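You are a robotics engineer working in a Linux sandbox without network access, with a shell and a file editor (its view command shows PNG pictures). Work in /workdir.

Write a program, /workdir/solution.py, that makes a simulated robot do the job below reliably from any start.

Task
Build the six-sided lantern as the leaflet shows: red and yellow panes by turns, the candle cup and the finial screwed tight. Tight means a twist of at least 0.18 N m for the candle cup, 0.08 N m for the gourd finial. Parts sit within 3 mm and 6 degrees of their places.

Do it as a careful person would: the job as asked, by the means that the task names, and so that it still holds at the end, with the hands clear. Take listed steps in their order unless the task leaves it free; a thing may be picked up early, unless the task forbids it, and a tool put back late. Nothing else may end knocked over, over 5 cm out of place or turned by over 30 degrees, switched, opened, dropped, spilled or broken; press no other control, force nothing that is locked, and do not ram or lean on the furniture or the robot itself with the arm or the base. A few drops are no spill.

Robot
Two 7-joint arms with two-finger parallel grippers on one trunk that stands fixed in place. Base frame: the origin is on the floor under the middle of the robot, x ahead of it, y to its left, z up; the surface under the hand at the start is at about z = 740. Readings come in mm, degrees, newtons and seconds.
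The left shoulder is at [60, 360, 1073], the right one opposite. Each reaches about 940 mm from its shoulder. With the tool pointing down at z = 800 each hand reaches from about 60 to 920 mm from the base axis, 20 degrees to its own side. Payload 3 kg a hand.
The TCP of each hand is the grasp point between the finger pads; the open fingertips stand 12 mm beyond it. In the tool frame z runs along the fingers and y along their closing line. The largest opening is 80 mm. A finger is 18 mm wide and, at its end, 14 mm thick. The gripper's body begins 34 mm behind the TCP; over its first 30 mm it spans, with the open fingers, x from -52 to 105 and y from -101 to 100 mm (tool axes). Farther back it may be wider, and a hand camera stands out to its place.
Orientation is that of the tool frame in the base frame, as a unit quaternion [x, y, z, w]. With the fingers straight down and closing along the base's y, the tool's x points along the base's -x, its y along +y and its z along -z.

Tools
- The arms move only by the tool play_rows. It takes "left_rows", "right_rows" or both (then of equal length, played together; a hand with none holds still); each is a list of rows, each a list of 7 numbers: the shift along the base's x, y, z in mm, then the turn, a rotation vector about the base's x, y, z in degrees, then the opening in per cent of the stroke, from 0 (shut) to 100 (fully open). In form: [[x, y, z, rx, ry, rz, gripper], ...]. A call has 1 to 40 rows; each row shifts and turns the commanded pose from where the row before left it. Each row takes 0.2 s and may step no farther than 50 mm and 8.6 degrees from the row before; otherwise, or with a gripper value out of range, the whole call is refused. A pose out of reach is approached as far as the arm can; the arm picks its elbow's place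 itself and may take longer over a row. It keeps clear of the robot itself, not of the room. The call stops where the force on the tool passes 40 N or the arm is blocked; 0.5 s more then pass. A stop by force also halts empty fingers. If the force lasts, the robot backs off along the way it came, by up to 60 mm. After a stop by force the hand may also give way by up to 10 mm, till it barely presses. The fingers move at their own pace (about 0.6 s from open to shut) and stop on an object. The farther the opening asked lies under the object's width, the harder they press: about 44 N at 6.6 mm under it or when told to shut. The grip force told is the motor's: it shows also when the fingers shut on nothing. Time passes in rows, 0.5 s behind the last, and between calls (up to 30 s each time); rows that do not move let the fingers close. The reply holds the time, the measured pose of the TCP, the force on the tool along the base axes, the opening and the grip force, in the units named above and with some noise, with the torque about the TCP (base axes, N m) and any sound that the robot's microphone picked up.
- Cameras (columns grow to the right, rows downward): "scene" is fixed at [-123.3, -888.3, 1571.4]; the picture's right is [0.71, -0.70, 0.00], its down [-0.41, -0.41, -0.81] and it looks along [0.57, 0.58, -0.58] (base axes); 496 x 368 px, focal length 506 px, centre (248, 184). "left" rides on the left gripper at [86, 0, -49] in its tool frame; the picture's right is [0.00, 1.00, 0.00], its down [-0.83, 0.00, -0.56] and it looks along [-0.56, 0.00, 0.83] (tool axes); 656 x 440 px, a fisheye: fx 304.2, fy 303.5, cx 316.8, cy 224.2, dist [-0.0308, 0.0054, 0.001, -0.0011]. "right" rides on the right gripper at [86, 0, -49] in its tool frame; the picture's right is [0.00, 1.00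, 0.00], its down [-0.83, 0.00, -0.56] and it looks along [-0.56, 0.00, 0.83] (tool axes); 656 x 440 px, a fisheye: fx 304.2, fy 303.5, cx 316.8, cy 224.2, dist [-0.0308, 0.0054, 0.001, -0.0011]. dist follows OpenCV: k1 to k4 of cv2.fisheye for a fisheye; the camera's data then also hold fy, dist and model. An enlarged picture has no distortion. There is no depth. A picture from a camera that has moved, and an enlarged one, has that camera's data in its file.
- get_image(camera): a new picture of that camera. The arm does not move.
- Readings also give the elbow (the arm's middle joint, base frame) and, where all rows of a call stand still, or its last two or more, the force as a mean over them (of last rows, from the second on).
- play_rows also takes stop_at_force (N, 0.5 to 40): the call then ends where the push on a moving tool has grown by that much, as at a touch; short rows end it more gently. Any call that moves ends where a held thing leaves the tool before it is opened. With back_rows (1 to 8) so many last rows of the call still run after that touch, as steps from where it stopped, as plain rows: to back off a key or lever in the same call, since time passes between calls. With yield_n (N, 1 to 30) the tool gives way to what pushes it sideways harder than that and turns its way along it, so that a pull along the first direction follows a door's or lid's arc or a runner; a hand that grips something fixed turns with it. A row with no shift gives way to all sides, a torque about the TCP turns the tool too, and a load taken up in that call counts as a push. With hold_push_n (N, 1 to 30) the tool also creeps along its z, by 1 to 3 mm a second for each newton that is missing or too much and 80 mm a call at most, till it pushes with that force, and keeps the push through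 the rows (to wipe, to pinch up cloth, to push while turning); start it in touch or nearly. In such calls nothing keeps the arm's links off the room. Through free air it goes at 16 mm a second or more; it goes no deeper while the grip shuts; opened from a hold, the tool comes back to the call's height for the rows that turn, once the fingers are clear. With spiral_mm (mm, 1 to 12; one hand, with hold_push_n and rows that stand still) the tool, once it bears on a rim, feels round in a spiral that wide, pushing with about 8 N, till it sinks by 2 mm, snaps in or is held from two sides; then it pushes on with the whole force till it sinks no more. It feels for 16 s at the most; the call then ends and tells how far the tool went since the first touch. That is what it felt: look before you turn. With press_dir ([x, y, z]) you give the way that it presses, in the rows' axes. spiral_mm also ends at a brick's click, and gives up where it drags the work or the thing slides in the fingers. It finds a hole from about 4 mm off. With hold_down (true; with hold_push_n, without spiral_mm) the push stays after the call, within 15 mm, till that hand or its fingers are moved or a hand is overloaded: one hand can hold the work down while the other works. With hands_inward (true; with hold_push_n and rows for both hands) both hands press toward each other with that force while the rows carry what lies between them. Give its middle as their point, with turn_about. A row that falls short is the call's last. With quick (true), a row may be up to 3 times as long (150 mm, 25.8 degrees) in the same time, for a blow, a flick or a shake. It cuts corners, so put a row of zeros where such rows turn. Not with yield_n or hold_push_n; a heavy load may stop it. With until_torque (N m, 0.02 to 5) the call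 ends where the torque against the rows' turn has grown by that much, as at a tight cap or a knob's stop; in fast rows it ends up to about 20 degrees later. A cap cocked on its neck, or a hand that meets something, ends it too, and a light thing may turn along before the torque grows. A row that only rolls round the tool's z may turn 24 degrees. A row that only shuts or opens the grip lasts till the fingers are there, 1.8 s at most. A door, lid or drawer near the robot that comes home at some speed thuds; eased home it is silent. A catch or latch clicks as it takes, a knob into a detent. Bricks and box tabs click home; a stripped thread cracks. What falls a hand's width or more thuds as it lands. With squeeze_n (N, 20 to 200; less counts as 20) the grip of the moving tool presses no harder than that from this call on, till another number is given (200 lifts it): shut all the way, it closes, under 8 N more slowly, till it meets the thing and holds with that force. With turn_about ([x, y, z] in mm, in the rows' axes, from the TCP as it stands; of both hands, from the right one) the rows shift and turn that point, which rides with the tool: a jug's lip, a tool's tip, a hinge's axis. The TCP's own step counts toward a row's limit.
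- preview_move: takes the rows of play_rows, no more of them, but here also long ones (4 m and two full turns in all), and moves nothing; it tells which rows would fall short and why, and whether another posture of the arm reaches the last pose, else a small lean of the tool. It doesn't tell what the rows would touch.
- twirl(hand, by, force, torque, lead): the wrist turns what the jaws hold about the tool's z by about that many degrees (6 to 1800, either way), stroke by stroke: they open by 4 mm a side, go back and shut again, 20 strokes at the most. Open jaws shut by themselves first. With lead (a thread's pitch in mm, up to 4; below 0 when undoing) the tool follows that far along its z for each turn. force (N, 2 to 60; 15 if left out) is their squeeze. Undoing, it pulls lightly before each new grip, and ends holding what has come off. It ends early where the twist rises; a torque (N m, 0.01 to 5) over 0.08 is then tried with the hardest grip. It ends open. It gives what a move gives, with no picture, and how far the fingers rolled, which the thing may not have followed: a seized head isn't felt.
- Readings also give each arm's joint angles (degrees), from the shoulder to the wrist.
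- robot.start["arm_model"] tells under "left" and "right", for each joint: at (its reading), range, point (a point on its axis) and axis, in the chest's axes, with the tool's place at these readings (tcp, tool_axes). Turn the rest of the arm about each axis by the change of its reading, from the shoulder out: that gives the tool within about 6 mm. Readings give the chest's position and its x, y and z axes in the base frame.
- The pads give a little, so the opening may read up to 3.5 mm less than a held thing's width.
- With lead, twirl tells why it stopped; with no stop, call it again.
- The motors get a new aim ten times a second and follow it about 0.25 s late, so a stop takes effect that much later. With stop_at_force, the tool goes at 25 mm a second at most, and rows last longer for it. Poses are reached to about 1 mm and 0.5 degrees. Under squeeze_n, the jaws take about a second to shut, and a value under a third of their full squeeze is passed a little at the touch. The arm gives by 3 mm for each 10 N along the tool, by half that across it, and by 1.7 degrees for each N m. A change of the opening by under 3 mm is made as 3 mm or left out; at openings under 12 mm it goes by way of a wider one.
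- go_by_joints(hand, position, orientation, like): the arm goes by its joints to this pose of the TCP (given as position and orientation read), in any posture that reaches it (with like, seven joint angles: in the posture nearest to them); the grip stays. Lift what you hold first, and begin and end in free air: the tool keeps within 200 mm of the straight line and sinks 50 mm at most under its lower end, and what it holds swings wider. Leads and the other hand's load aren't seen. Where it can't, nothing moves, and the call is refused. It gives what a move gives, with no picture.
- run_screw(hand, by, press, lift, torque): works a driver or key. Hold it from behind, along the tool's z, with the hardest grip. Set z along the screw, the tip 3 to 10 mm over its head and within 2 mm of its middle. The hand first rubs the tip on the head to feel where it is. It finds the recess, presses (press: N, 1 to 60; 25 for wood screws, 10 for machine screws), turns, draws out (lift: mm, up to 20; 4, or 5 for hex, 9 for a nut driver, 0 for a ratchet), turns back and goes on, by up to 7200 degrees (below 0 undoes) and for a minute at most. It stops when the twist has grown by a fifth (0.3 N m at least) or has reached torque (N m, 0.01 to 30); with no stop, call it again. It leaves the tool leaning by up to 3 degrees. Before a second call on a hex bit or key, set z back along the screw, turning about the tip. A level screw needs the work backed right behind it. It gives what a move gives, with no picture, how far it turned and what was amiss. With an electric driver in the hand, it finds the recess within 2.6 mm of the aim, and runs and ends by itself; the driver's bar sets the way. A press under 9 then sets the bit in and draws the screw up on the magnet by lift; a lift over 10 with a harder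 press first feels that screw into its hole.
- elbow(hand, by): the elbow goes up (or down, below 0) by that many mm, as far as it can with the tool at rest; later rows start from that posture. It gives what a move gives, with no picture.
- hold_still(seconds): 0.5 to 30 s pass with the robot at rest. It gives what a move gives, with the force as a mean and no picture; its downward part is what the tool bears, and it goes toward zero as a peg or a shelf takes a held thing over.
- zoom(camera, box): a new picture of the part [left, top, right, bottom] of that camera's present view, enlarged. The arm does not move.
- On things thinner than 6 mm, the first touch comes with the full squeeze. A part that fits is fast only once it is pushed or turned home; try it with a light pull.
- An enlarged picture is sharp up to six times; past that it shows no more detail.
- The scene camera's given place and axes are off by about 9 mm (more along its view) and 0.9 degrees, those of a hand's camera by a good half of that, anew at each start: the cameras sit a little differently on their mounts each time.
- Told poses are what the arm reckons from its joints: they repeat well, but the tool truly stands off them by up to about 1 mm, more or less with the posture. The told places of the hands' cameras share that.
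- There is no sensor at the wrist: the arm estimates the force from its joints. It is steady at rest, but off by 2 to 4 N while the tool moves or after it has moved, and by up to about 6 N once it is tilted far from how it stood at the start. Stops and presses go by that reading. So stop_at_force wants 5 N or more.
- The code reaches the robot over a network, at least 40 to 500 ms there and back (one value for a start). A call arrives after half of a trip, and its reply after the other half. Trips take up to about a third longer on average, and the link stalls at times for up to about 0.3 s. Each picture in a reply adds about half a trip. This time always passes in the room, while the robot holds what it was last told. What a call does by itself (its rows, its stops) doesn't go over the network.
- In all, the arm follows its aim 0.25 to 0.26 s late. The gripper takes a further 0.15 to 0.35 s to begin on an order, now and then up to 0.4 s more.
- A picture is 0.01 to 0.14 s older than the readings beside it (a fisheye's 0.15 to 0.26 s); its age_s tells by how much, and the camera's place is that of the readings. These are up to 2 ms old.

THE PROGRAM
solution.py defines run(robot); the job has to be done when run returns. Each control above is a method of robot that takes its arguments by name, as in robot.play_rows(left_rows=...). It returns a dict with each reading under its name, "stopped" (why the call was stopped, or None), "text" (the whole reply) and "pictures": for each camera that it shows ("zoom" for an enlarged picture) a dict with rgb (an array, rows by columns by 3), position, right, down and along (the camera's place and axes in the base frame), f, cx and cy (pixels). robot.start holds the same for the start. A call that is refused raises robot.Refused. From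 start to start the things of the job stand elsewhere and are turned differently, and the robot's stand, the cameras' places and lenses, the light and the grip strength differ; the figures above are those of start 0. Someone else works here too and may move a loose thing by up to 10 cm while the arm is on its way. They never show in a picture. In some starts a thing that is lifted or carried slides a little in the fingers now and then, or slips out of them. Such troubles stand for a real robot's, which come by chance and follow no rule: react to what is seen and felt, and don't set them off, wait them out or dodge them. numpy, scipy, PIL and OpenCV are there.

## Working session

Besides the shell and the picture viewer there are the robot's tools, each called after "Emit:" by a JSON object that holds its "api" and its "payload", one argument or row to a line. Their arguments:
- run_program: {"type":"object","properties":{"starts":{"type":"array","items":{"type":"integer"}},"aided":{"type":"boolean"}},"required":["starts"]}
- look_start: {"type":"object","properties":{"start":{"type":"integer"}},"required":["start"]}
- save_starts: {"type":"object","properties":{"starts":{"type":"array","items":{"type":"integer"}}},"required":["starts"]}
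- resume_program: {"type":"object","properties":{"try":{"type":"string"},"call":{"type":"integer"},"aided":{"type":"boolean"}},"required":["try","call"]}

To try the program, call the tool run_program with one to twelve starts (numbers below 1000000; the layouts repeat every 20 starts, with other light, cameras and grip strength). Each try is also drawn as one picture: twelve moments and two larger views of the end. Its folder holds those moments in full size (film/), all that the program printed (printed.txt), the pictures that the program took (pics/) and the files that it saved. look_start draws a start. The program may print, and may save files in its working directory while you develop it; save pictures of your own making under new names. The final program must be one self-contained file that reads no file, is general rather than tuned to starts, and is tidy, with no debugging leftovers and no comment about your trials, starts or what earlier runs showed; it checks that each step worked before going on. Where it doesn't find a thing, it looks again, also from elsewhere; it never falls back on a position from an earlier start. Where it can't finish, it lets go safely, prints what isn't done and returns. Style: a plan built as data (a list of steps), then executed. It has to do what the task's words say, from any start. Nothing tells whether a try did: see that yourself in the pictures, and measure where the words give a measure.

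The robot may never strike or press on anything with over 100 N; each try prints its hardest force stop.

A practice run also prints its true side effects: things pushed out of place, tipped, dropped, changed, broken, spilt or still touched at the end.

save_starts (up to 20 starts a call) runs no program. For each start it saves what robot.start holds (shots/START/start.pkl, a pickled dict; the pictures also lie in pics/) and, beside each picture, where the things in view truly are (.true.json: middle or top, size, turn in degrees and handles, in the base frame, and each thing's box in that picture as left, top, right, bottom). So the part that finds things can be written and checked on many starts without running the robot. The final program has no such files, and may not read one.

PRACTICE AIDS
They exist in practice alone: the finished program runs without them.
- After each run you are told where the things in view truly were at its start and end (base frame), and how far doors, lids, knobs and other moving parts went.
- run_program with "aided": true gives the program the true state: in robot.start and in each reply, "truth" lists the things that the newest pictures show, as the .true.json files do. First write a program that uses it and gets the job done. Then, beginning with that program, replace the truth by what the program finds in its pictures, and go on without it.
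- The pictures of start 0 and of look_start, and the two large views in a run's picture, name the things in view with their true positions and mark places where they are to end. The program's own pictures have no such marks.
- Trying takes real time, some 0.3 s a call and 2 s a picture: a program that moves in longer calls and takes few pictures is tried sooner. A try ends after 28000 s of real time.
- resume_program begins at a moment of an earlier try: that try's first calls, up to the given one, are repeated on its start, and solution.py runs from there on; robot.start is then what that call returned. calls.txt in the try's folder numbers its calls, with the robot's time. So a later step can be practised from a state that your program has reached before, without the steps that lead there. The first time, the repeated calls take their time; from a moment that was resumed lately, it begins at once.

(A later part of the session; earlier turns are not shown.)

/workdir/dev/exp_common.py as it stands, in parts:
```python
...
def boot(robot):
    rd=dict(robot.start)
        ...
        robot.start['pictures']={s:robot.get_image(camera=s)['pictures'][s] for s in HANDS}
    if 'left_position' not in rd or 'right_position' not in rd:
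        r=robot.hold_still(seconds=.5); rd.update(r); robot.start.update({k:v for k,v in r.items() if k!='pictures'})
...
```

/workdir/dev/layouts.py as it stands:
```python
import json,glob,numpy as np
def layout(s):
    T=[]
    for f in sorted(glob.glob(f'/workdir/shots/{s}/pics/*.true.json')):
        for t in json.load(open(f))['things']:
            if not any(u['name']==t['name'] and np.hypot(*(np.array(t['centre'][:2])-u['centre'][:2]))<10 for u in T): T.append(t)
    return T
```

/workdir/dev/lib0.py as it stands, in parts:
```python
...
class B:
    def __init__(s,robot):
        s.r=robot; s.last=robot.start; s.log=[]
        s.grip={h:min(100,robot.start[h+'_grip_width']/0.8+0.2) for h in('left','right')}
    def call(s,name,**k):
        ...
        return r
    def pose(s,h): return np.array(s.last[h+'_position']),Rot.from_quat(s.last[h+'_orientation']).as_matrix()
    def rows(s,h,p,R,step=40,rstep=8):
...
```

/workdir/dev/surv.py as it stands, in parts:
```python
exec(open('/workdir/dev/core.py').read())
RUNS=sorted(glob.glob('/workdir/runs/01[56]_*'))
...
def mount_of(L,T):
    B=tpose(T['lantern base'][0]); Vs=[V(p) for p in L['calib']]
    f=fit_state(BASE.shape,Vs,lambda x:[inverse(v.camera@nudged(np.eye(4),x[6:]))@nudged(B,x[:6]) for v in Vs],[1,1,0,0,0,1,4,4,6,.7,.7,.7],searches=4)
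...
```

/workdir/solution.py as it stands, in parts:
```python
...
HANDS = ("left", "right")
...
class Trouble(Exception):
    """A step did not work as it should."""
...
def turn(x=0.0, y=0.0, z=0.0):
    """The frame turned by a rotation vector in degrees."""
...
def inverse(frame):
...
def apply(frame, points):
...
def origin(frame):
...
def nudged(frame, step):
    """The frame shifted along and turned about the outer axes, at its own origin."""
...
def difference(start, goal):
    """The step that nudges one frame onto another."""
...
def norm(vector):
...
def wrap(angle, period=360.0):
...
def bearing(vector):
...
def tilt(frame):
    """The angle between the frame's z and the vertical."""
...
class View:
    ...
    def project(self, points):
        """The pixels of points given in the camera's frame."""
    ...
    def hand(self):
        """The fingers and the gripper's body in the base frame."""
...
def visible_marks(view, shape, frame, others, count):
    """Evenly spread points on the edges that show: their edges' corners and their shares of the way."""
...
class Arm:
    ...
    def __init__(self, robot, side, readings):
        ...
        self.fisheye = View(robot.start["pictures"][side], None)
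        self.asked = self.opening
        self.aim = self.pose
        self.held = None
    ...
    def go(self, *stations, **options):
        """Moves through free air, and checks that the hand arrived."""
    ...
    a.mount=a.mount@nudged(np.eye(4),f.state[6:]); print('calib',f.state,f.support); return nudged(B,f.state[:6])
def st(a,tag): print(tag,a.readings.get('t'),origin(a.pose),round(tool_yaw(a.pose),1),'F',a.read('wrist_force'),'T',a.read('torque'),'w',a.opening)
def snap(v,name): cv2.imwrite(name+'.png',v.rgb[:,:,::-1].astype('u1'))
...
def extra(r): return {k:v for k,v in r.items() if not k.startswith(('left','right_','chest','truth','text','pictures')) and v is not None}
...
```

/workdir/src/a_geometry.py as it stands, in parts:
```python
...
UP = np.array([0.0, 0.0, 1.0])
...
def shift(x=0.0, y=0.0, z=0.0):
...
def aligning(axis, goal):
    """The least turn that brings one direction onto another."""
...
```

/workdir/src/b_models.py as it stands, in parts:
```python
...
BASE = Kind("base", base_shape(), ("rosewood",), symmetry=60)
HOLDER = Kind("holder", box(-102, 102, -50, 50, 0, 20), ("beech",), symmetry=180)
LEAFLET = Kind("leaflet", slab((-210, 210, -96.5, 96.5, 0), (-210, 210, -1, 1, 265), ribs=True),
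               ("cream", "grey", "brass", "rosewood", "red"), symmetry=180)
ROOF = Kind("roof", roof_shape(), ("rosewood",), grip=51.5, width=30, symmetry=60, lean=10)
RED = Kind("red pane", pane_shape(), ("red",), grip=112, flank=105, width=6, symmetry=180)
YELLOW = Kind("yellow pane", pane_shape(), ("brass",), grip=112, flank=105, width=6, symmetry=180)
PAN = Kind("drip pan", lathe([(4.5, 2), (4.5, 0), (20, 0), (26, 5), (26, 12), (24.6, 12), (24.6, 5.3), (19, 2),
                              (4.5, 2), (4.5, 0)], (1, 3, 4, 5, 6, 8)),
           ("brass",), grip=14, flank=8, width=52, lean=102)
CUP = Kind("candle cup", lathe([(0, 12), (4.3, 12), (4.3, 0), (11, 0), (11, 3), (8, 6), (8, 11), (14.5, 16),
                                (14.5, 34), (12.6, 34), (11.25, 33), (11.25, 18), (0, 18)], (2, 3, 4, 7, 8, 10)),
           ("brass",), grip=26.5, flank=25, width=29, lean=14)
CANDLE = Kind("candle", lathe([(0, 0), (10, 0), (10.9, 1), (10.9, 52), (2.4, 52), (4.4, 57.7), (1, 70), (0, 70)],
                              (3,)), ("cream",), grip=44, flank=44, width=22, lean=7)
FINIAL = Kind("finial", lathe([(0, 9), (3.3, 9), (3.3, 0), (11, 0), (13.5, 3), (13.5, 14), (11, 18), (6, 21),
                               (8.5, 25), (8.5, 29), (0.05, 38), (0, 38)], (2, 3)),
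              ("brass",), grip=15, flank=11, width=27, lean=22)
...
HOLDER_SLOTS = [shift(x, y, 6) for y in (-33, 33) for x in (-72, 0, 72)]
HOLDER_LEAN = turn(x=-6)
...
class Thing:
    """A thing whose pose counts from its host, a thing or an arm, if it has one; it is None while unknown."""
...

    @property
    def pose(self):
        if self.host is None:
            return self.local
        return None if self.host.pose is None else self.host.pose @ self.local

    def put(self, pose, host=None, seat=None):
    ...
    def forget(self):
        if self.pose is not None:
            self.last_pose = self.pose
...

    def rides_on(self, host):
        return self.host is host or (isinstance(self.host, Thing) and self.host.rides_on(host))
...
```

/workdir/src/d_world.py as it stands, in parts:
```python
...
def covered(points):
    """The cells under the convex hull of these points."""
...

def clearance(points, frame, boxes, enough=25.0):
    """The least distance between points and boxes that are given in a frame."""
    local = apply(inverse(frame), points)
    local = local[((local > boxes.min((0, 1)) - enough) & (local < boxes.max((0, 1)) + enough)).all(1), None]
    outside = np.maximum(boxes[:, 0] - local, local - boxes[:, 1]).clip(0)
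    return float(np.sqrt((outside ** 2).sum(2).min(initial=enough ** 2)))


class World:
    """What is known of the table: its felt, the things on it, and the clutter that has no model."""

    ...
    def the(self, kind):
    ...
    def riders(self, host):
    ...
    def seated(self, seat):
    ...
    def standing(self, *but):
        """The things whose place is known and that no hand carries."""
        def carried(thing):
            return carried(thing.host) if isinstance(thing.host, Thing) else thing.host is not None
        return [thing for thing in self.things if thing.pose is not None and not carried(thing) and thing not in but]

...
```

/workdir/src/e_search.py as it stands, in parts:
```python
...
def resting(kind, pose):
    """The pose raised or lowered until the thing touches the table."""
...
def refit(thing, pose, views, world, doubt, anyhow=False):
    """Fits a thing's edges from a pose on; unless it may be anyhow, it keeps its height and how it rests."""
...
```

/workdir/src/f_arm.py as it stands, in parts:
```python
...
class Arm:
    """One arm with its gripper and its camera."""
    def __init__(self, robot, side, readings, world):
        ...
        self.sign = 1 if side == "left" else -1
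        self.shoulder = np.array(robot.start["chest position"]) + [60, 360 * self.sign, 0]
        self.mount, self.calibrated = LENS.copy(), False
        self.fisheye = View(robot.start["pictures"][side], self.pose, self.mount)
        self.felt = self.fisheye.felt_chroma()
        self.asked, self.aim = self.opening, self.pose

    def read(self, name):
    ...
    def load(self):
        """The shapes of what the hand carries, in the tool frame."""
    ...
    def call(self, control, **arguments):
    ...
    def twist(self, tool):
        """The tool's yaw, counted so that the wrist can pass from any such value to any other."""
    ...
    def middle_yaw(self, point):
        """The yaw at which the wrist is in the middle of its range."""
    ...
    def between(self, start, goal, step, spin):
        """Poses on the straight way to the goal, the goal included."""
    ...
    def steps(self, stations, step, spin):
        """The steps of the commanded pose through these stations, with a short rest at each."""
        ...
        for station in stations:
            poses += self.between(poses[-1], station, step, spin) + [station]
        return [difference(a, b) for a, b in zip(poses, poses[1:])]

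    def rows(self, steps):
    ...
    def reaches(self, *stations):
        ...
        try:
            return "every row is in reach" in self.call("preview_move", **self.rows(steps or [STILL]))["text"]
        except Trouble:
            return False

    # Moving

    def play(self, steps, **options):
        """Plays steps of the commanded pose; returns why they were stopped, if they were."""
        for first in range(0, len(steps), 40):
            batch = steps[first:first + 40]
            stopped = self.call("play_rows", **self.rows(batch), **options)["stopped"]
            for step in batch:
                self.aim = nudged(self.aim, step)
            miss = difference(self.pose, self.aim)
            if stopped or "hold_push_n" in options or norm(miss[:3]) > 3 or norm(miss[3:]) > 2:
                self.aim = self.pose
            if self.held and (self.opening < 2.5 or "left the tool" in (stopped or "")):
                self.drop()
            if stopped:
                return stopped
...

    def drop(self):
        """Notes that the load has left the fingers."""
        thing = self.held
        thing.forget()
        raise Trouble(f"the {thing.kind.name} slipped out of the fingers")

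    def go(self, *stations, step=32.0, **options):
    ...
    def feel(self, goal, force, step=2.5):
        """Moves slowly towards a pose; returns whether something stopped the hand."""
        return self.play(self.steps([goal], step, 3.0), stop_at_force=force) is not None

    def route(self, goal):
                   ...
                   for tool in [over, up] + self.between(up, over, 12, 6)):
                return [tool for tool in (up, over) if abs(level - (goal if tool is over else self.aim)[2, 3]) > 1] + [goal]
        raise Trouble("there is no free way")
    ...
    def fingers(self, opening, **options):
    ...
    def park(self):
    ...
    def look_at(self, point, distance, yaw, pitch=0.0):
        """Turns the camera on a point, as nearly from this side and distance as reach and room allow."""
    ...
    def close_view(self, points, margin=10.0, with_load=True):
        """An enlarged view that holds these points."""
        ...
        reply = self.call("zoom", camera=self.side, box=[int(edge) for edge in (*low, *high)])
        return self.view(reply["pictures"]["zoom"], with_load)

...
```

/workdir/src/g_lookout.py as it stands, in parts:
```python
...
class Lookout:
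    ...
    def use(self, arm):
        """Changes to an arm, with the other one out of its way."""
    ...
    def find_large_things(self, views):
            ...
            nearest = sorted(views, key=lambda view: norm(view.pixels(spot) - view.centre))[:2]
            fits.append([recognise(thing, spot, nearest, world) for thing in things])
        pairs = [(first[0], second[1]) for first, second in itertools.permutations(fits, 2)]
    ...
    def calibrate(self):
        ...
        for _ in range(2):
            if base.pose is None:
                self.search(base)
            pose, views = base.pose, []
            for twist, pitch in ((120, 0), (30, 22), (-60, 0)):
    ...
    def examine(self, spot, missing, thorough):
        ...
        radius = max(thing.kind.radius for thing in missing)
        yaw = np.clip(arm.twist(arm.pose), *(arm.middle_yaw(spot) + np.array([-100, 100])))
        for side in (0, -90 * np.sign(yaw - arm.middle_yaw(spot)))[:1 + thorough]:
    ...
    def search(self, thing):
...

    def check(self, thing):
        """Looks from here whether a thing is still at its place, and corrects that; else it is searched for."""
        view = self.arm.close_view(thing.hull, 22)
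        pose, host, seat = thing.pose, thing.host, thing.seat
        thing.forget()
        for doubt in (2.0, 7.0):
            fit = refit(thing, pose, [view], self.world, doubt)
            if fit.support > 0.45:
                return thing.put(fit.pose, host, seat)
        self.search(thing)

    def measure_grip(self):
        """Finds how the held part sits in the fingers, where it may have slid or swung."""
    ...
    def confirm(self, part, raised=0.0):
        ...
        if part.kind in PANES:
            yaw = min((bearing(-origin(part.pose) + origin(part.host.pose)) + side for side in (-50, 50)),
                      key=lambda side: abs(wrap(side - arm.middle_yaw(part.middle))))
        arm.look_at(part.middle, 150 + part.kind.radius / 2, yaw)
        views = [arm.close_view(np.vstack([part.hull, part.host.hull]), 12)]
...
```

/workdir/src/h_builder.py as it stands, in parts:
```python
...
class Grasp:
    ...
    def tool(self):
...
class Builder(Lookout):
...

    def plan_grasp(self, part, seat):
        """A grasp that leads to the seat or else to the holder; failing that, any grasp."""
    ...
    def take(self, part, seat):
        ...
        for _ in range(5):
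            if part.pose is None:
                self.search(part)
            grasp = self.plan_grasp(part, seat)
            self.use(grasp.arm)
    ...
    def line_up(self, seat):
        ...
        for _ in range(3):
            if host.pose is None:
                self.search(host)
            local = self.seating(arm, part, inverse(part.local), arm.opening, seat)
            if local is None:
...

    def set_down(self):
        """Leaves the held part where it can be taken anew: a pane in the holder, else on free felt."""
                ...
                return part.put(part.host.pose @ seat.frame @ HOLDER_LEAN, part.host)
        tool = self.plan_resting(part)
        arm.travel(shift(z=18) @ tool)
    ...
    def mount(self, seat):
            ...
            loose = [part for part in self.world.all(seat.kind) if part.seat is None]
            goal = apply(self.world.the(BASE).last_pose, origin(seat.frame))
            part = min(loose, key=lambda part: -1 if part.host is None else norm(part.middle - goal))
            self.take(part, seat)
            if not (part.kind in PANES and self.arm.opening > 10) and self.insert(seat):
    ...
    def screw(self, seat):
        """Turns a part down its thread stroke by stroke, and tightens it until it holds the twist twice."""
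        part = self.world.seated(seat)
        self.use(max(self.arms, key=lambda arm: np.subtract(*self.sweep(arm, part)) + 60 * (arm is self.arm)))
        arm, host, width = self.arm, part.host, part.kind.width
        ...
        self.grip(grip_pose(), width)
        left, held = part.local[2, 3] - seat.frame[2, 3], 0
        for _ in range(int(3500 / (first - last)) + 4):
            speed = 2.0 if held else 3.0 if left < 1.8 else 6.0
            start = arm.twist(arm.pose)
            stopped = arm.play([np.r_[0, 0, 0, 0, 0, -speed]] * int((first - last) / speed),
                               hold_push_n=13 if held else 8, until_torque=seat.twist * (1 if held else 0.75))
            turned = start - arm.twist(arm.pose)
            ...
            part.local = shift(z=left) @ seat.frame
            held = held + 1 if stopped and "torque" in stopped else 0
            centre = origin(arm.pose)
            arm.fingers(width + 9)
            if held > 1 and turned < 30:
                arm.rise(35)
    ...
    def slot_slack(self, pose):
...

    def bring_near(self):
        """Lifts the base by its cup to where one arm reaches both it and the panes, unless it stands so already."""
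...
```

```bash
cd /workdir; python - <<'E'
def sub(p,*pairs):
    s=open(p).read()
    for a,b in pairs:
        assert a in s,(p,a)
        s=s.replace(a,b)
    open(p,'w').write(s)
sub('src/f_arm.py',
('        self.asked, self.aim = self.opening, self.pose\n','        self.asked = self.opening\n'),
('''            batch = steps[first:first + 40]
            stopped = self.call("play_rows", **self.rows(batch), **options)["stopped"]
            for step in batch:
                self.aim = nudged(self.aim, step)
            miss = difference(self.pose, self.aim)
            if stopped or "hold_push_n" in options or norm(miss[:3]) > 3 or norm(miss[3:]) > 2:
                self.aim = self.pose
            if self.held and (self.opening < 2.5 or "left the tool" in (stopped or "")):
                self.drop()
''','''            stopped = self.call("play_rows", **self.rows(steps[first:first + 40]), **options)["stopped"]
            self.mind_load(stopped)
'''),
('''    def drop(self):
        """Notes that the load has left the fingers."""
        thing = self.held
        thing.forget()
        raise Trouble(f"the {thing.kind.name} slipped out of the fingers")
''','''    def mind_load(self, stopped=None):
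        """Notes if the load has left the fingers."""
        thing = self.held
        if thing and (self.opening < 1.5 or "left the tool" in (stopped or "")):
            thing.forget()
            raise Trouble(f"the {thing.kind.name} slipped out of the fingers")
'''),
('''        return self.view(reply["pictures"]["zoom"], with_load)''','''        self.mind_load()
        return self.view(reply["pictures"]["zoom"], with_load)'''),
('''                return [tool for tool in (up, over) if abs(level - (goal if tool is over else self.aim)[2, 3]) > 1] + [goal]''','''                return [up, over, goal]'''),
('self.aim','self.pose'),
('''            poses += self.between(poses[-1], station, step, spin) + [station]
''','''            if norm(difference(poses[-1], station)) > 0.05:
                poses += self.between(poses[-1], station, step, spin) + [station]
'''),
('''        return self.play(self.steps([goal], step, 3.0), stop_at_force=force) is not None''','''        return self.play(self.steps([goal], step, 3.0), stop_at_force=force) is not None'''),
)
sub('src/h_builder.py',('arm.aim','arm.pose'),
('''            goal = apply(self.world.the(BASE).last_pose, origin(seat.frame))
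            part = min(loose, key=lambda part: -1 if part.host is None else norm(part.middle - goal))
''','''            base = self.located(self.world.the(BASE))
            part = min(loose, key=lambda part: -1 if part.host is None else norm(self.located(part).middle - base.middle))
'''),
('''            if part.pose is None:
                self.search(part)
            grasp = self.plan_grasp(part, seat)''','''            grasp = self.plan_grasp(self.located(part), seat)'''),
('''            if host.pose is None:
                self.search(host)
            local = self.seating''','''            self.located(host)
            local = self.seating'''),
('''        if base.pose is None:
            self.search(base)
        if self.slot_slack(base.pose) > 5:''','''        if self.slot_slack(self.located(base).pose) > 5:'''),
('''        except Trouble:
            part.forget()
            raise
''','''        except Trouble:
            if part.host is None:
                part.forget()
            raise
'''),
('''        part = self.world.seated(seat)
        self.use(''','''        if self.world.seated(seat) is None:
            self.mount(seat)
        part = self.located(self.world.seated(seat))
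        self.use('''),
('left, held = part','left, tight = part'),('2.0 if held else','2.0 if tight else'),('13 if held else 8','13 if tight else 8'),('(1 if held else 0.75)','(1 if tight else 0.75)'),
('held = held + 1 if stopped','tight = tight + 1 if stopped'),('if held > 1 and','if tight > 1 and'),('            centre = origin(arm.pose)\n',''),
)
sub('src/g_lookout.py',
('''            if base.pose is None:
                self.search(base)
            pose, views = base.pose, []''','''            pose, views = self.located(base).pose, []'''),
('''    def check(self, thing):
        """Looks from here whether a thing is still at its place, and corrects that; else it is searched for."""
        view = self.arm.close_view(thing.hull, 22)
        pose, host, seat = thing.pose, thing.host, thing.seat
        thing.forget()
        for doubt in (2.0, 7.0):
            fit = refit(thing, pose, [view], self.world, doubt)
            if fit.support > 0.45:
                return thing.put(fit.pose, host, seat)
        self.search(thing)
''','''    def located(self, thing):
        """The thing, after a search for it, or for what it sits on, if its place is not known."""
        if thing.pose is None:
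            self.search(thing.root)
        return thing

    def check(self, thing):
        """Looks from here whether a thing is still at its place, and corrects that; else it is searched for."""
        panes = [pane.hull for pane in self.world.riders(thing) if thing.kind is HOLDER]
        view = self.arm.close_view(np.vstack([thing.hull, *panes]), 22)
        for doubt in (2.0, 7.0):
            fit = refit(thing, thing.pose, [view], self.world, doubt)
            if fit.support > 0.45:
                return thing.put(fit.pose, thing.host, thing.seat)
        self.search(thing.root)
'''),
('''            yaw = min((bearing(-origin(part.pose) + origin(part.host.pose)) + side for side in (-50, 50)),
                      key=lambda side: abs(wrap(side - arm.middle_yaw(part.middle))))
''','''            yaw += np.sign(wrap(bearing(part.host.middle - part.middle) - yaw)) * 50
'''),
)
sub('src/b_models.py',
('''    def rides_on(self, host):''','''    @property
    def root(self):
        """The thing at the bottom of the stack that this one is part of."""
        return self.host.root if isinstance(self.host, Thing) else self

    def rides_on(self, host):'''))
sub('src/d_world.py',
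('''        def carried(thing):
            return carried(thing.host) if isinstance(thing.host, Thing) else thing.host is not None
        return [thing for thing in self.things if thing.pose is not None and not carried(thing) and thing not in but]''',
'''        return [thing for thing in self.things if thing.pose is not None and not thing.root.host and thing not in but]'''))
E
cat > dev/layer.py <<'E'


# ================= development layer
import time as _time, pickle as _pickle, traceback as _tb
np.set_printoptions(precision=1, suppress=True, linewidth=200)
_D = dict(t=0, n=0, truth=[], fits=[], depth=0, log=None, job=None, pic=0)
def _log(*a):
    if _D['log'] is None: _D['log'] = open('log.txt', 'w')
    print('%4d %6.1f' % (_D['n'], _D['t']), ' ' * _D['depth'], *a, file=_D['log']); _D['log'].flush()
def _ps(p): return 'None' if p is None else '%s tilt %.1f yaw %.1f' % (origin(p), tilt(p), bearing(p[:3, 0]))
def _truth(thing):
    key = {'red pane': 'red', 'yellow pane': 'yellow', 'candle': 'battery'}.get(thing.kind.name, thing.kind.name)
    c = [t for t in _D['truth'] if key in t['name']]
    if not c or thing.pose is None: return ''
    m = apply(thing.pose, thing.kind.middle); t = min(c, key=lambda t: norm(m - t['centre']))
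    return ' | err %s true %s tilt %s yaw %s' % (m - t['centre'], t['centre'], t.get('tilt'), t.get('yaw'))
_call = Arm.call
def _call2(self, control, **k):
    r = _call(self, control, **k); _D['n'] += 1; _D['t'] = r.get('t', _D['t'])
    if r.get('pictures') and 'truth' in r: _D['truth'] = r['truth']
    if control == 'play_rows':
        o = {a: b for a, b in k.items() if not a.endswith('_rows')}
        snd = [l for l in r['text'].split('\n') if 'sound' in l.lower() or 'heard' in l.lower()]
        if r['stopped'] or o or snd:
            _log('  play', len(k[self.side + '_rows']), o, '->', (r['stopped'] or '')[:60], origin(self.pose), 'yaw %.0f' % self.twist(self.pose), 'F', self.read('wrist_force'), 'T', self.read('torque'), 'w', self.opening, *snd)
    if control == 'preview_move' and 'every row is in reach' not in r['text']: _log('  preview', r['text'][:200].replace('\n', ' '))
    return r
Arm.call = _call2
_fit_state = fit_state
def fit_state(shape, views, place, *a, **k):
    f = _fit_state(shape, views, place, *a, **k); _D['fits'].append((f, shape, views, place)); return f
def _overlay(tag, item):
    f, shape, views, place = item; ims = []
    for v, F in zip(views, place(f.state)):
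        img = (255 * (v.rgb[:, :, ::-1] / 255.) ** .7).astype('u1').copy()
        try:
            e, s = visible_marks(v, shape, F, v.hand(), 500); P = shape.corners[e[:, 0]] * (1 - s) + shape.corners[e[:, 1]] * s
            for u in np.rint(v.project(apply(F, P))).astype(int): img[u[1], u[0]] = (0, 255, 255)
        except Exception: pass
        ims.append(img)
    H = max(i.shape[0] for i in ims)
    cv2.imwrite('o%04d_%s.jpg' % (_D['n'], tag.replace(' ', '_')), np.hstack([np.pad(i, ((0, H - i.shape[0]), (0, 0), (0, 0))) for i in ims[:3]]))
def _wrap(cls, name, after=None, overlay=False):
    f = getattr(cls, name)
    def g(self, *a, **k):
        desc = ' '.join(x.kind.name if isinstance(x, (Thing, Seat)) else x.side if isinstance(x, Arm) else str(np.round(x)) if isinstance(x, np.ndarray) and x.ndim == 1 else '' for x in a)
        _log('>' + name, desc); _D['depth'] += 1; n0 = len(_D['fits']); c0 = _time.process_time(); r = None
        try:
            r = f(self, *a, **k); return r
        except Trouble as e:
            _log('!!', name, e); raise
        finally:
            fits = _D['fits'][n0:]
            if overlay and fits:
                own = [x for x in fits if x[2] is fits[0][2] or x[2][0] is fits[0][2][0]]
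                best = own[-1] if name == 'confirm' else max(own, key=lambda x: x[0].support)
                _log('fits', ['%.2f' % x[0].support for x in own][:14], 'state', best[0].state); _overlay(name + '_' + desc[:12].strip('[ '), best)
            if after:
                try: after(self, r, *a)
                except Exception as e: _log('after?', repr(e))
            if _time.process_time() - c0 > 8 and (overlay or name.startswith('plan')): _log('cpu %.0f' % (_time.process_time() - c0))
            _D['depth'] -= 1
            if _D['depth'] == 0: del _D['fits'][:]
    setattr(cls, name, g)
def _show(self, r, thing, *a): _log('=', thing.kind.name, _ps(thing.pose), _truth(thing))
def _all(self, r, *a):
    for t in self.world.things: _log('=', t.kind.name, _ps(t.pose), _truth(t))
    cv2.imwrite('map.png', (self.world.table * 80 + self.world.clutter * 120 + np.any([covered(t.hull) for t in self.world.standing()], 0) * 50).astype('u1')[::-1, ::-1])
def _grip(self, r):
    p = self.arm.held
    if p: _log('= in hand', origin(inverse(p.local)), difference(np.eye(4), p.local @ turn(y=180))[3:], 'pose', _ps(p.pose), _truth(p))
def _gr(self, g, *a):
    if g: _log('= grasp', g.arm.side, 'tool', origin(g.tool), 'z', g.tool[:3, 2].round(2).tolist(), 'yaw %.0f' % g.arm.twist(g.tool), 'in part', origin(g.frame), 'w', g.width, g.opening, 'merit %.0f' % g.merit)
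for _n in ('mount', 'screw', 'bring_near', 'take', 'insert', 'set_down', 'recover', 'line_up', 'grip'): _wrap(Builder, _n)
_wrap(Builder, 'plan_grasp', _gr); _wrap(Builder, 'plan_resting')
_wrap(Lookout, 'survey', _all); _wrap(Lookout, 'search', _show); _wrap(Lookout, 'check', _show, True); _wrap(Lookout, 'confirm', _show, True)
_wrap(Lookout, 'measure_grip', _grip, True); _wrap(Lookout, 'calibrate', None, True); _wrap(Lookout, 'examine', None, True)
_recognise = recognise
def recognise(thing, point, views, world, anyhow=False):
    f = _recognise(thing, point, views, world, anyhow); _log('recognise', thing.kind.name, anyhow, '%.2f' % f.support, _ps(f.pose)); return f
PLAN = [(n, getattr(Builder, a.__name__), *r) for n, a, *r in PLAN]
def _save(builder, tag):
    w = builder.world; ix = lambda h: None if h is None else h.side if isinstance(h, Arm) else w.things.index(h)
    S = [x[2] for x in PLAN if len(x) > 2]
    st = dict(things=[(t.kind.name, t.local, ix(t.host), S.index(t.seat) if t.seat in S else None, t.last_pose) for t in w.things], maps=(w.table, w.clutter, w.seen),
              arms=[(a.mount, a.calibrated, a.felt, a.asked) for a in builder.arms], arm=builder.arm.side, n=_D['n'])
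    _pickle.dump(st, open('state_%s.pkl' % tag, 'wb'))
def _restore(builder, path):
    st = _pickle.load(open(path, 'rb')); w = builder.world; S = [x[2] for x in PLAN if len(x) > 2]
    K = {k.name: k for k in (BASE, HOLDER, LEAFLET, ROOF, RED, YELLOW, PAN, CUP, CANDLE, FINIAL)}; A = {a.side: a for a in builder.arms}
    w.things = [Thing(K[t[0]], t[1]) for t in st['things']]
    for t, (_, _, h, s, l) in zip(w.things, st['things']):
        t.host = None if h is None else A[h] if isinstance(h, str) else w.things[h]; t.seat = None if s is None else S[s]; t.last_pose = l
    w.table, w.clutter, w.seen = st['maps']
    for a, x in zip(builder.arms, st['arms']): a.mount, a.calibrated, a.felt, a.asked = x
    builder.arm = A[st['arm']]; _D['n'] = st['n']
_carry_out = carry_out
def carry_out(builder, name, action, *arguments):
    i = [s[0] for s in PLAN].index(name)
    if i < _FROM: return True
    if i == _FROM and _STATE: _restore(builder, _STATE)
    if i > _UNTIL: return True
    _log('#### step', i, name); _save(builder, '%02d' % i)
    try: return _carry_out(builder, name, action, *arguments)
    except Exception:
        _log(_tb.format_exc()); raise
_run = run
def run(robot):
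    if _STATE:
        r = robot.hold_still(seconds=.5); robot.start.update({k: v for k, v in r.items() if k != 'pictures'})
        robot.start['pictures'] = {s: robot.get_image(camera=s)['pictures'][s] for s in HANDS}; robot.start.setdefault('chest position', [0, 0, 1073])
    _run(robot); _log('end cpu %.0f' % _time.process_time())
E
cat > mk.sh <<'E'
#!/bin/bash
# mk.sh [until] [from state.pkl]   development build
cd /workdir
{ cat src/*.py; echo; echo "_UNTIL=${1:-99}; _FROM=${2:-0}; _STATE=None"; 
  if [ -n "$3" ]; then echo "import base64,zlib; open('resume.pkl','wb').write(zlib.decompress(base64.b64decode('$(python -c "import base64,zlib,sys;print(base64.b64encode(zlib.compress(open('$3','rb').read())).decode())")'))); _STATE='resume.pkl'"; fi
  cat dev/layer.py; cat /tmp/extra.py 2>/dev/null; } > solution.py
python -c "exec(open('solution.py').read().replace(\"open('resume.pkl'\",\"open('/tmp/resume.pkl'\"))" && echo built
E
chmod +x mk.sh; rm -f /tmp/extra.py; ./mk.sh; python -m pyflakes src/*.py 2>/dev/null | head -3; cat src/*.py > /tmp/all.py; python -m pyflakes /tmp/all.py; python -m pylint --version 2>&1 | head -1
```

```text
built
python3.13: No module named pylint
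python3.13: No module named pyflakes
```

```bash
cd /workdir; cat > dev/fake.py <<'E'
exec(open('/workdir/dev/core.py').read()); exec(open('/workdir/dev/layouts.py').read())
class Fake:
    class Refused(Exception): pass
    def __init__(s,n):
        s.start=pickle.load(open(f'/workdir/shots/{n}/start.pkl','rb')); s.P={}; s.w={}; s.t=0; s.calls=0
        for h in HANDS:
            F=shift(*s.start[h+'_position']); F[:3,:3]=Rotation.from_quat(s.start[h+'_orientation']).as_matrix(); s.P[h]=F; s.w[h]=80
    def reply(s,stopped=None):
        r=dict(stopped=stopped,text='every row is in reach')
        for h in HANDS: r[h+'_position']=origin(s.P[h]); r[h+'_orientation']=Rotation.from_matrix(s.P[h][:3,:3]).as_quat(); r[h+'_grip_width']=s.w[h]
        return r
    def preview_move(s,**k): return s.reply()
    def play_rows(s,**k):
        s.calls+=1
        for h in HANDS:
            for r in k.get(h+'_rows',[]):
                r=np.array(r); assert norm(r[:3])<=50 and (norm(r[3:6])<=8.6 or (norm(r[:5])==0 and abs(r[5])<=24)),r
                s.P[h]=nudged(s.P[h],r[:6]); s.w[h]=max(r[6]*.8,s.width); s.t+=.2
                if k.get('until_torque') and s.turned>1400: return s.reply('torque')
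                if k.get('until_torque'): s.turned-=r[5]
        s.t+=.7
        return s.reply()
def simulate(n,verbose=False,tweak=None):
    R=Fake(n); R.width=0; b=Builder(R); w=b.world; T=layout(n); out=[]
    def survey(self):
        K={'lantern base':BASE,'drip pan':PAN,'battery candle':CANDLE,'lantern roof':ROOF,'candle cup':CUP,'gourd finial':FINIAL,'panel holder':HOLDER}
        w.table=covered(np.array([[310,-800,0],[310,420,0],[1100,-800,0],[1100,420,0]],float)); w.seen=w.table; w.clutter=w.table&False
        for t in T:
            P=shift(*t['centre'][:2],740)@turn(z=t['yaw'])
            if t['name'] in K:
                k=K[t['name']]
                if t['tilt']>45: P=resting(k,P@turn(x=90)@shift(*-k.middle))
                w.the(k).put(P)
            elif t['name']=='leaflet': w.things.append(Thing(LEAFLET,P))
            elif 'pane' not in t['name']: w.clutter|=covered(apply(P,np.array([[-1,-1,0],[1,-1,0],[1,1,0],[-1,1,0]])*t['size']/2))
        w.things+=[Thing(RED if i in(0,1,5) else YELLOW,s@HOLDER_LEAN,w.the(HOLDER)) for i,s in enumerate(HOLDER_SLOTS)]
        for a in b.arms: a.calibrated=True
        if tweak: tweak(w)
        b.arms[1].park()
    def grip(tool,width): R.width=width; b.arm.go(tool); b.arm.fingers(0); R.turned=0
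    b.check=lambda t:None; b.measure_grip=lambda:None; b.grip=grip
    def confirm(part,raised=0): R.width=0; b.arm.look_at(part.middle,150+part.kind.radius/2,b.arm.twist(b.arm.pose))
    b.confirm=confirm
    def search(t): t.put(resting(t.kind,aligning(t.last_pose[:3,2],UP)@t.last_pose if tilt(t.last_pose)<=t.kind.lean else t.last_pose)); R.width=0; out.append('search')
    b.search=search
    for a in b.arms:
        def feel(goal,force,step=2.5,a=a):
            a.go(shift(z=5)@goal); return True
        a.feel=feel
    pg=b.plan_grasp
    def plan(p,s):
        R.width=0; c=time.time(); g=pg(p,s); out.append('%s%s(%d,%.0f%s)'%(g.arm.side[0].upper(),p.kind.name[:3] if p.kind is not CUP else 'cup',180-tilt(g.tool),g.merit,',%.0fs'%(time.time()-c) if time.time()-c>2 else '')); return g
    b.plan_grasp=plan
    sw=b.sweep
    for name,action,*a in PLAN:
        try:
            B=w.the(BASE).pose
            (survey if action is Builder.survey else action)(b,*a)
            if action is Builder.screw: f,l=sw(b.arm,w.seated(a[0])); out.append('sweep%d'%(f-l))
            if action is Builder.bring_near and norm(B-w.the(BASE).pose)>1: out.append('base->%s'%origin(w.the(BASE).pose)[:2].round())
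        except Trouble as e: out.append('FAIL %s: %s'%(name,e)); break
    print(n,'t=%.0f'%R.t,*out,flush=True)
if __name__=='__main__':
    for n in map(int,sys.argv[1:]): simulate(n)
E
time python dev/fake.py 0 3 11
```

```text
0 t=522 Rdri(0,30,4s) Rcup(0,30) sweep240 Rcan(0,30,2s) Rred(6,27,4s) Rred(6,27,3s) Rred(6,27) Ryel(6,27,2s) Ryel(6,27) Ryel(0,26) Rroo(0,30,7s) Rfin(30,10) sweep240
3 t=573 Rdri(0,30,3s) Rcup(0,30) sweep240 Rcan(0,30) Rred(0,25,5s) Lred(6,21) Rred(3,3,5s) Lred(6,21) Lyel(0,23) Lyel(3,8,3s) Lyel(0,24) Rroo(0,24,6s) Rfin(45,15) sweep240
11 t=618 Rdri(0,30,5s) Rcup(0,30,3s) sweep79 base->[580. -80.] Rcan(0,30) Lred(0,20,4s) Lred(15,1,3s) Lred(6,27) Lyel(0,22) Lyel(0,17) Lyel(0,21) Rroo(0,24,5s) Rfin(0,-0,4s) search Rfin(31,2) sweep240
real	1m42.908s
user	1m41.307s
sys	0m1.224s
```

```bash
cd /workdir; cat > dev/sub.py <<'E'
def sub(p,*pairs):
    p='/workdir/'+p; s=open(p).read()
    for a,b in pairs:
        assert a in s,(p,a)
        s=s.replace(a,b)
    open(p,'w').write(s)
def cut(p,a,b,new):
    p='/workdir/'+p; s=open(p).read(); i=s.index(a); j=s.index(b,i) if b else len(s); open(p,'w').write(s[:i]+new+s[j:])
E
python - <<'E'
exec(open('/workdir/dev/sub.py').read())
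cut('src/d_world.py','def clearance(','class World','''def clearance(points, frame, boxes, enough=25.0):
    """The least distance between points and boxes that are given in a frame."""
    local = frame[:3, :3].T @ points.T - (frame[:3, 3] @ frame[:3, :3])[:, None]
    near = (local > boxes.min((0, 1))[:, None] - enough) & (local < boxes.max((0, 1))[:, None] + enough)
    local, boxes = local[:, near[0] & near[1] & near[2]].astype(np.float32), boxes.astype(np.float32)[..., None]
    squares = sum((local[k] - local[k].clip(boxes[:, 0, k], boxes[:, 1, k])) ** 2 for k in range(3))
    return float(np.sqrt(squares.min(initial=enough ** 2)))


''')
E
cat > /tmp/p.py <<'E'
import sys; sys.argv=['x']
__name__='x'
exec(open('/workdir/dev/fake.py').read())
import cProfile,pstats
print([(k.name,len(k.dots)) for k in (BASE,HOLDER,LEAFLET,ROOF,RED,PAN,CUP)])
cProfile.run('simulate(3)','/tmp/prof'); pstats.Stats('/tmp/prof').sort_stats('tottime').print_stats(6)
E
python /tmp/p.py | tail -18; ./mk.sh 3
```

```text
[('base', 4295), ('holder', 3372), ('leaflet', 10476), ('roof', 5257), ('red pane', 2436), ('drip pan', 1684), ('candle cup', 1309)]
3 t=573 Rdri(0,30) Rcup(0,30) sweep240 Rcan(0,30) Rred(0,25) Lred(6,21) Rred(3,3) Lred(6,21) Lyel(0,23) Lyel(3,8) Lyel(0,24) Rroo(0,24) Rfin(45,15) sweep240
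Thu Dec 31 17:52:01 2026    /tmp/prof

         2376842 function calls (2369190 primitive calls) in 6.367 seconds

   Ordered by: internal time
   List reduced from 337 to 6 due to restriction <6>

   ncalls  tottime  percall  cumtime  percall filename:lineno(function)
    19951    2.512    0.000    4.380    0.000 /workdir/src/d_world.py:34(clearance)
    79804    0.658    0.000    1.501    0.000 /workdir/src/d_world.py:39(<genexpr>)
    63410    0.284    0.000    0.284    0.000 {Rodrigues}
   118438    0.240    0.000    0.240    0.000 {method 'reduce' of 'numpy.ufunc' objects}
    19951    0.154    0.000    1.655    0.000 {built-in method builtins.sum}


built
```

Emit:
{"api": "run_program", "payload": {
  "starts": [40,41],
  "aided": true
}}

```text
start 40: the program ran to its end; ended at 442 s after 172 calls; force stops 1, the hardest at 53 N; side effects: none; picture: runs/017_start40/film.png
truly, at the start (base frame, mm): lantern base middle [636.0, -210.0, 763.0], turned -173.0 degrees; drip pan middle [474.0, -175.0, 746.0], turned 170.0 degrees; battery candle middle [486.0, -512.0, 775.0], turned -163.0 degrees; red lantern pane middle [616.0, 107.0, 806.0], turned -128.0 degrees; yellow lantern pane middle [668.0, 66.0, 806.0], turned -128.0 degrees; red lantern pane middle [572.0, 50.0, 806.0], turned -128.0 degrees; yellow lantern pane middle [624.0, 9.0, 806.0], turned -128.0 degrees; red lantern pane middle [580.0, -48.0, 806.0], turned -128.0 degrees; yellow lantern pane middle [528.0, -8.0, 806.0], turned -128.0 degrees; lantern roof middle [612.0, -437.0, 772.0], turned -106.0 degrees; candle cup middle [455.0, -336.0, 757.0], turned -30.0 degrees; gourd finial middle [469.0, -408.0, 753.0], turned -53.0 degrees; panel holder middle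 [594.0, 33.0, 750.0], turned -128.0 degrees; leaflet middle [856.0, -64.0, 873.0], turned -90.0 degrees; steel infuser middle [553.0, -580.0, 759.0], turned -90.0 degrees; small pitcher middle [448.0, -610.0, 771.0], turned -110.0 degrees
truly, at the end (base frame, mm): lantern base middle [637.0, -208.0, 763.0], turned -177.0 degrees; drip pan middle [637.0, -208.0, 778.0], turned 167.0 degrees; battery candle middle [486.0, -512.0, 775.0], turned -163.0 degrees; red lantern pane middle [616.0, 107.0, 806.0], turned -128.0 degrees; yellow lantern pane middle [668.0, 66.0, 806.0], turned -128.0 degrees; red lantern pane middle [572.0, 50.0, 806.0], turned -128.0 degrees; yellow lantern pane middle [624.0, 9.0, 806.0], turned -128.0 degrees; red lantern pane middle [580.0, -48.0, 806.0], turned -128.0 degrees; yellow lantern pane middle [528.0, -8.0, 806.0], turned -128.0 degrees; lantern roof middle [612.0, -437.0, 772.0], turned -106.0 degrees; candle cup middle [637.0, -208.0, 791.0], turned -39.0 degrees; gourd finial middle [469.0, -408.0, 753.0], turned -53.0 degrees; leaflet middle [856.0, -64.0, 873.0], turned -90.0 degrees; panel holder middle [594.0, 33.0, 750.0], turned -128.0 degrees; steel infuser middle [553.0, -580.0, 759.0], turned -90.0 degrees; small clay pot middle [653.0, -619.0, 765.0], turned -78.0 degrees
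screw the candle cup tight: play_rows was refused: row 1 steps farther than a row can; nothing moved
The lantern is built.

start 41: the program ran to its end; ended at 338 s after 132 calls; force stops 0; side effects: none; picture: runs/017_start41/film.png
truly, at the start (base frame, mm): lantern base middle [613.0, -1.0, 763.0], turned -94.0 degrees; drip pan middle [462.0, -161.0, 746.0], turned -35.0 degrees; battery candle middle [513.0, -311.0, 775.0], turned -130.0 degrees; red lantern pane middle [537.0, 297.0, 806.0], turned -107.0 degrees; yellow lantern pane middle [600.0, 277.0, 806.0], turned -107.0 degrees; red lantern pane middle [515.0, 228.0, 806.0], turned -107.0 degrees; yellow lantern pane middle [578.0, 208.0, 806.0], turned -107.0 degrees; red lantern pane middle [556.0, 139.0, 806.0], turned -107.0 degrees; yellow lantern pane middle [493.0, 159.0, 806.0], turned -107.0 degrees; lantern roof middle [719.0, -248.0, 772.0], turned -2.0 degrees; candle cup middle [516.0, -236.0, 757.0], turned 20.0 degrees; gourd finial middle [452.0, -260.0, 753.0], turned 40.0 degrees; panel holder middle [541.0, 220.0, 750.0], turned -107.0 degrees; steel infuser middle [603.0, -430.0, 759.0], turned -90.0 degrees; small pitcher middle [498.0, -460.0, 771.0], turned -110.0 degrees; small clay pot middle [703.0, -469.0, 765.0], turned -78.0 degrees
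truly, at the end (base frame, mm): lantern base middle [614.0, 0.0, 763.0], turned -93.0 degrees; drip pan middle [614.0, 0.0, 778.0], turned -20.0 degrees; battery candle middle [513.0, -311.0, 775.0], turned -130.0 degrees; red lantern pane middle [537.0, 297.0, 806.0], turned -107.0 degrees; yellow lantern pane middle [600.0, 277.0, 806.0], turned -107.0 degrees; red lantern pane middle [515.0, 228.0, 806.0], turned -107.0 degrees; yellow lantern pane middle [578.0, 208.0, 806.0], turned -107.0 degrees; red lantern pane middle [556.0, 139.0, 806.0], turned -107.0 degrees; yellow lantern pane middle [493.0, 159.0, 806.0], turned -107.0 degrees; lantern roof middle [719.0, -248.0, 772.0], turned -2.0 degrees; candle cup middle [614.0, 0.0, 791.0], turned 11.0 degrees; gourd finial middle [452.0, -260.0, 753.0], turned 40.0 degrees; panel holder middle [541.0, 220.0, 750.0], turned -107.0 degrees; leaflet middle [920.0, 104.0, 873.0], turned -75.0 degrees; steel infuser middle [603.0, -430.0, 759.0], turned -90.0 degrees
The lantern is built.
```

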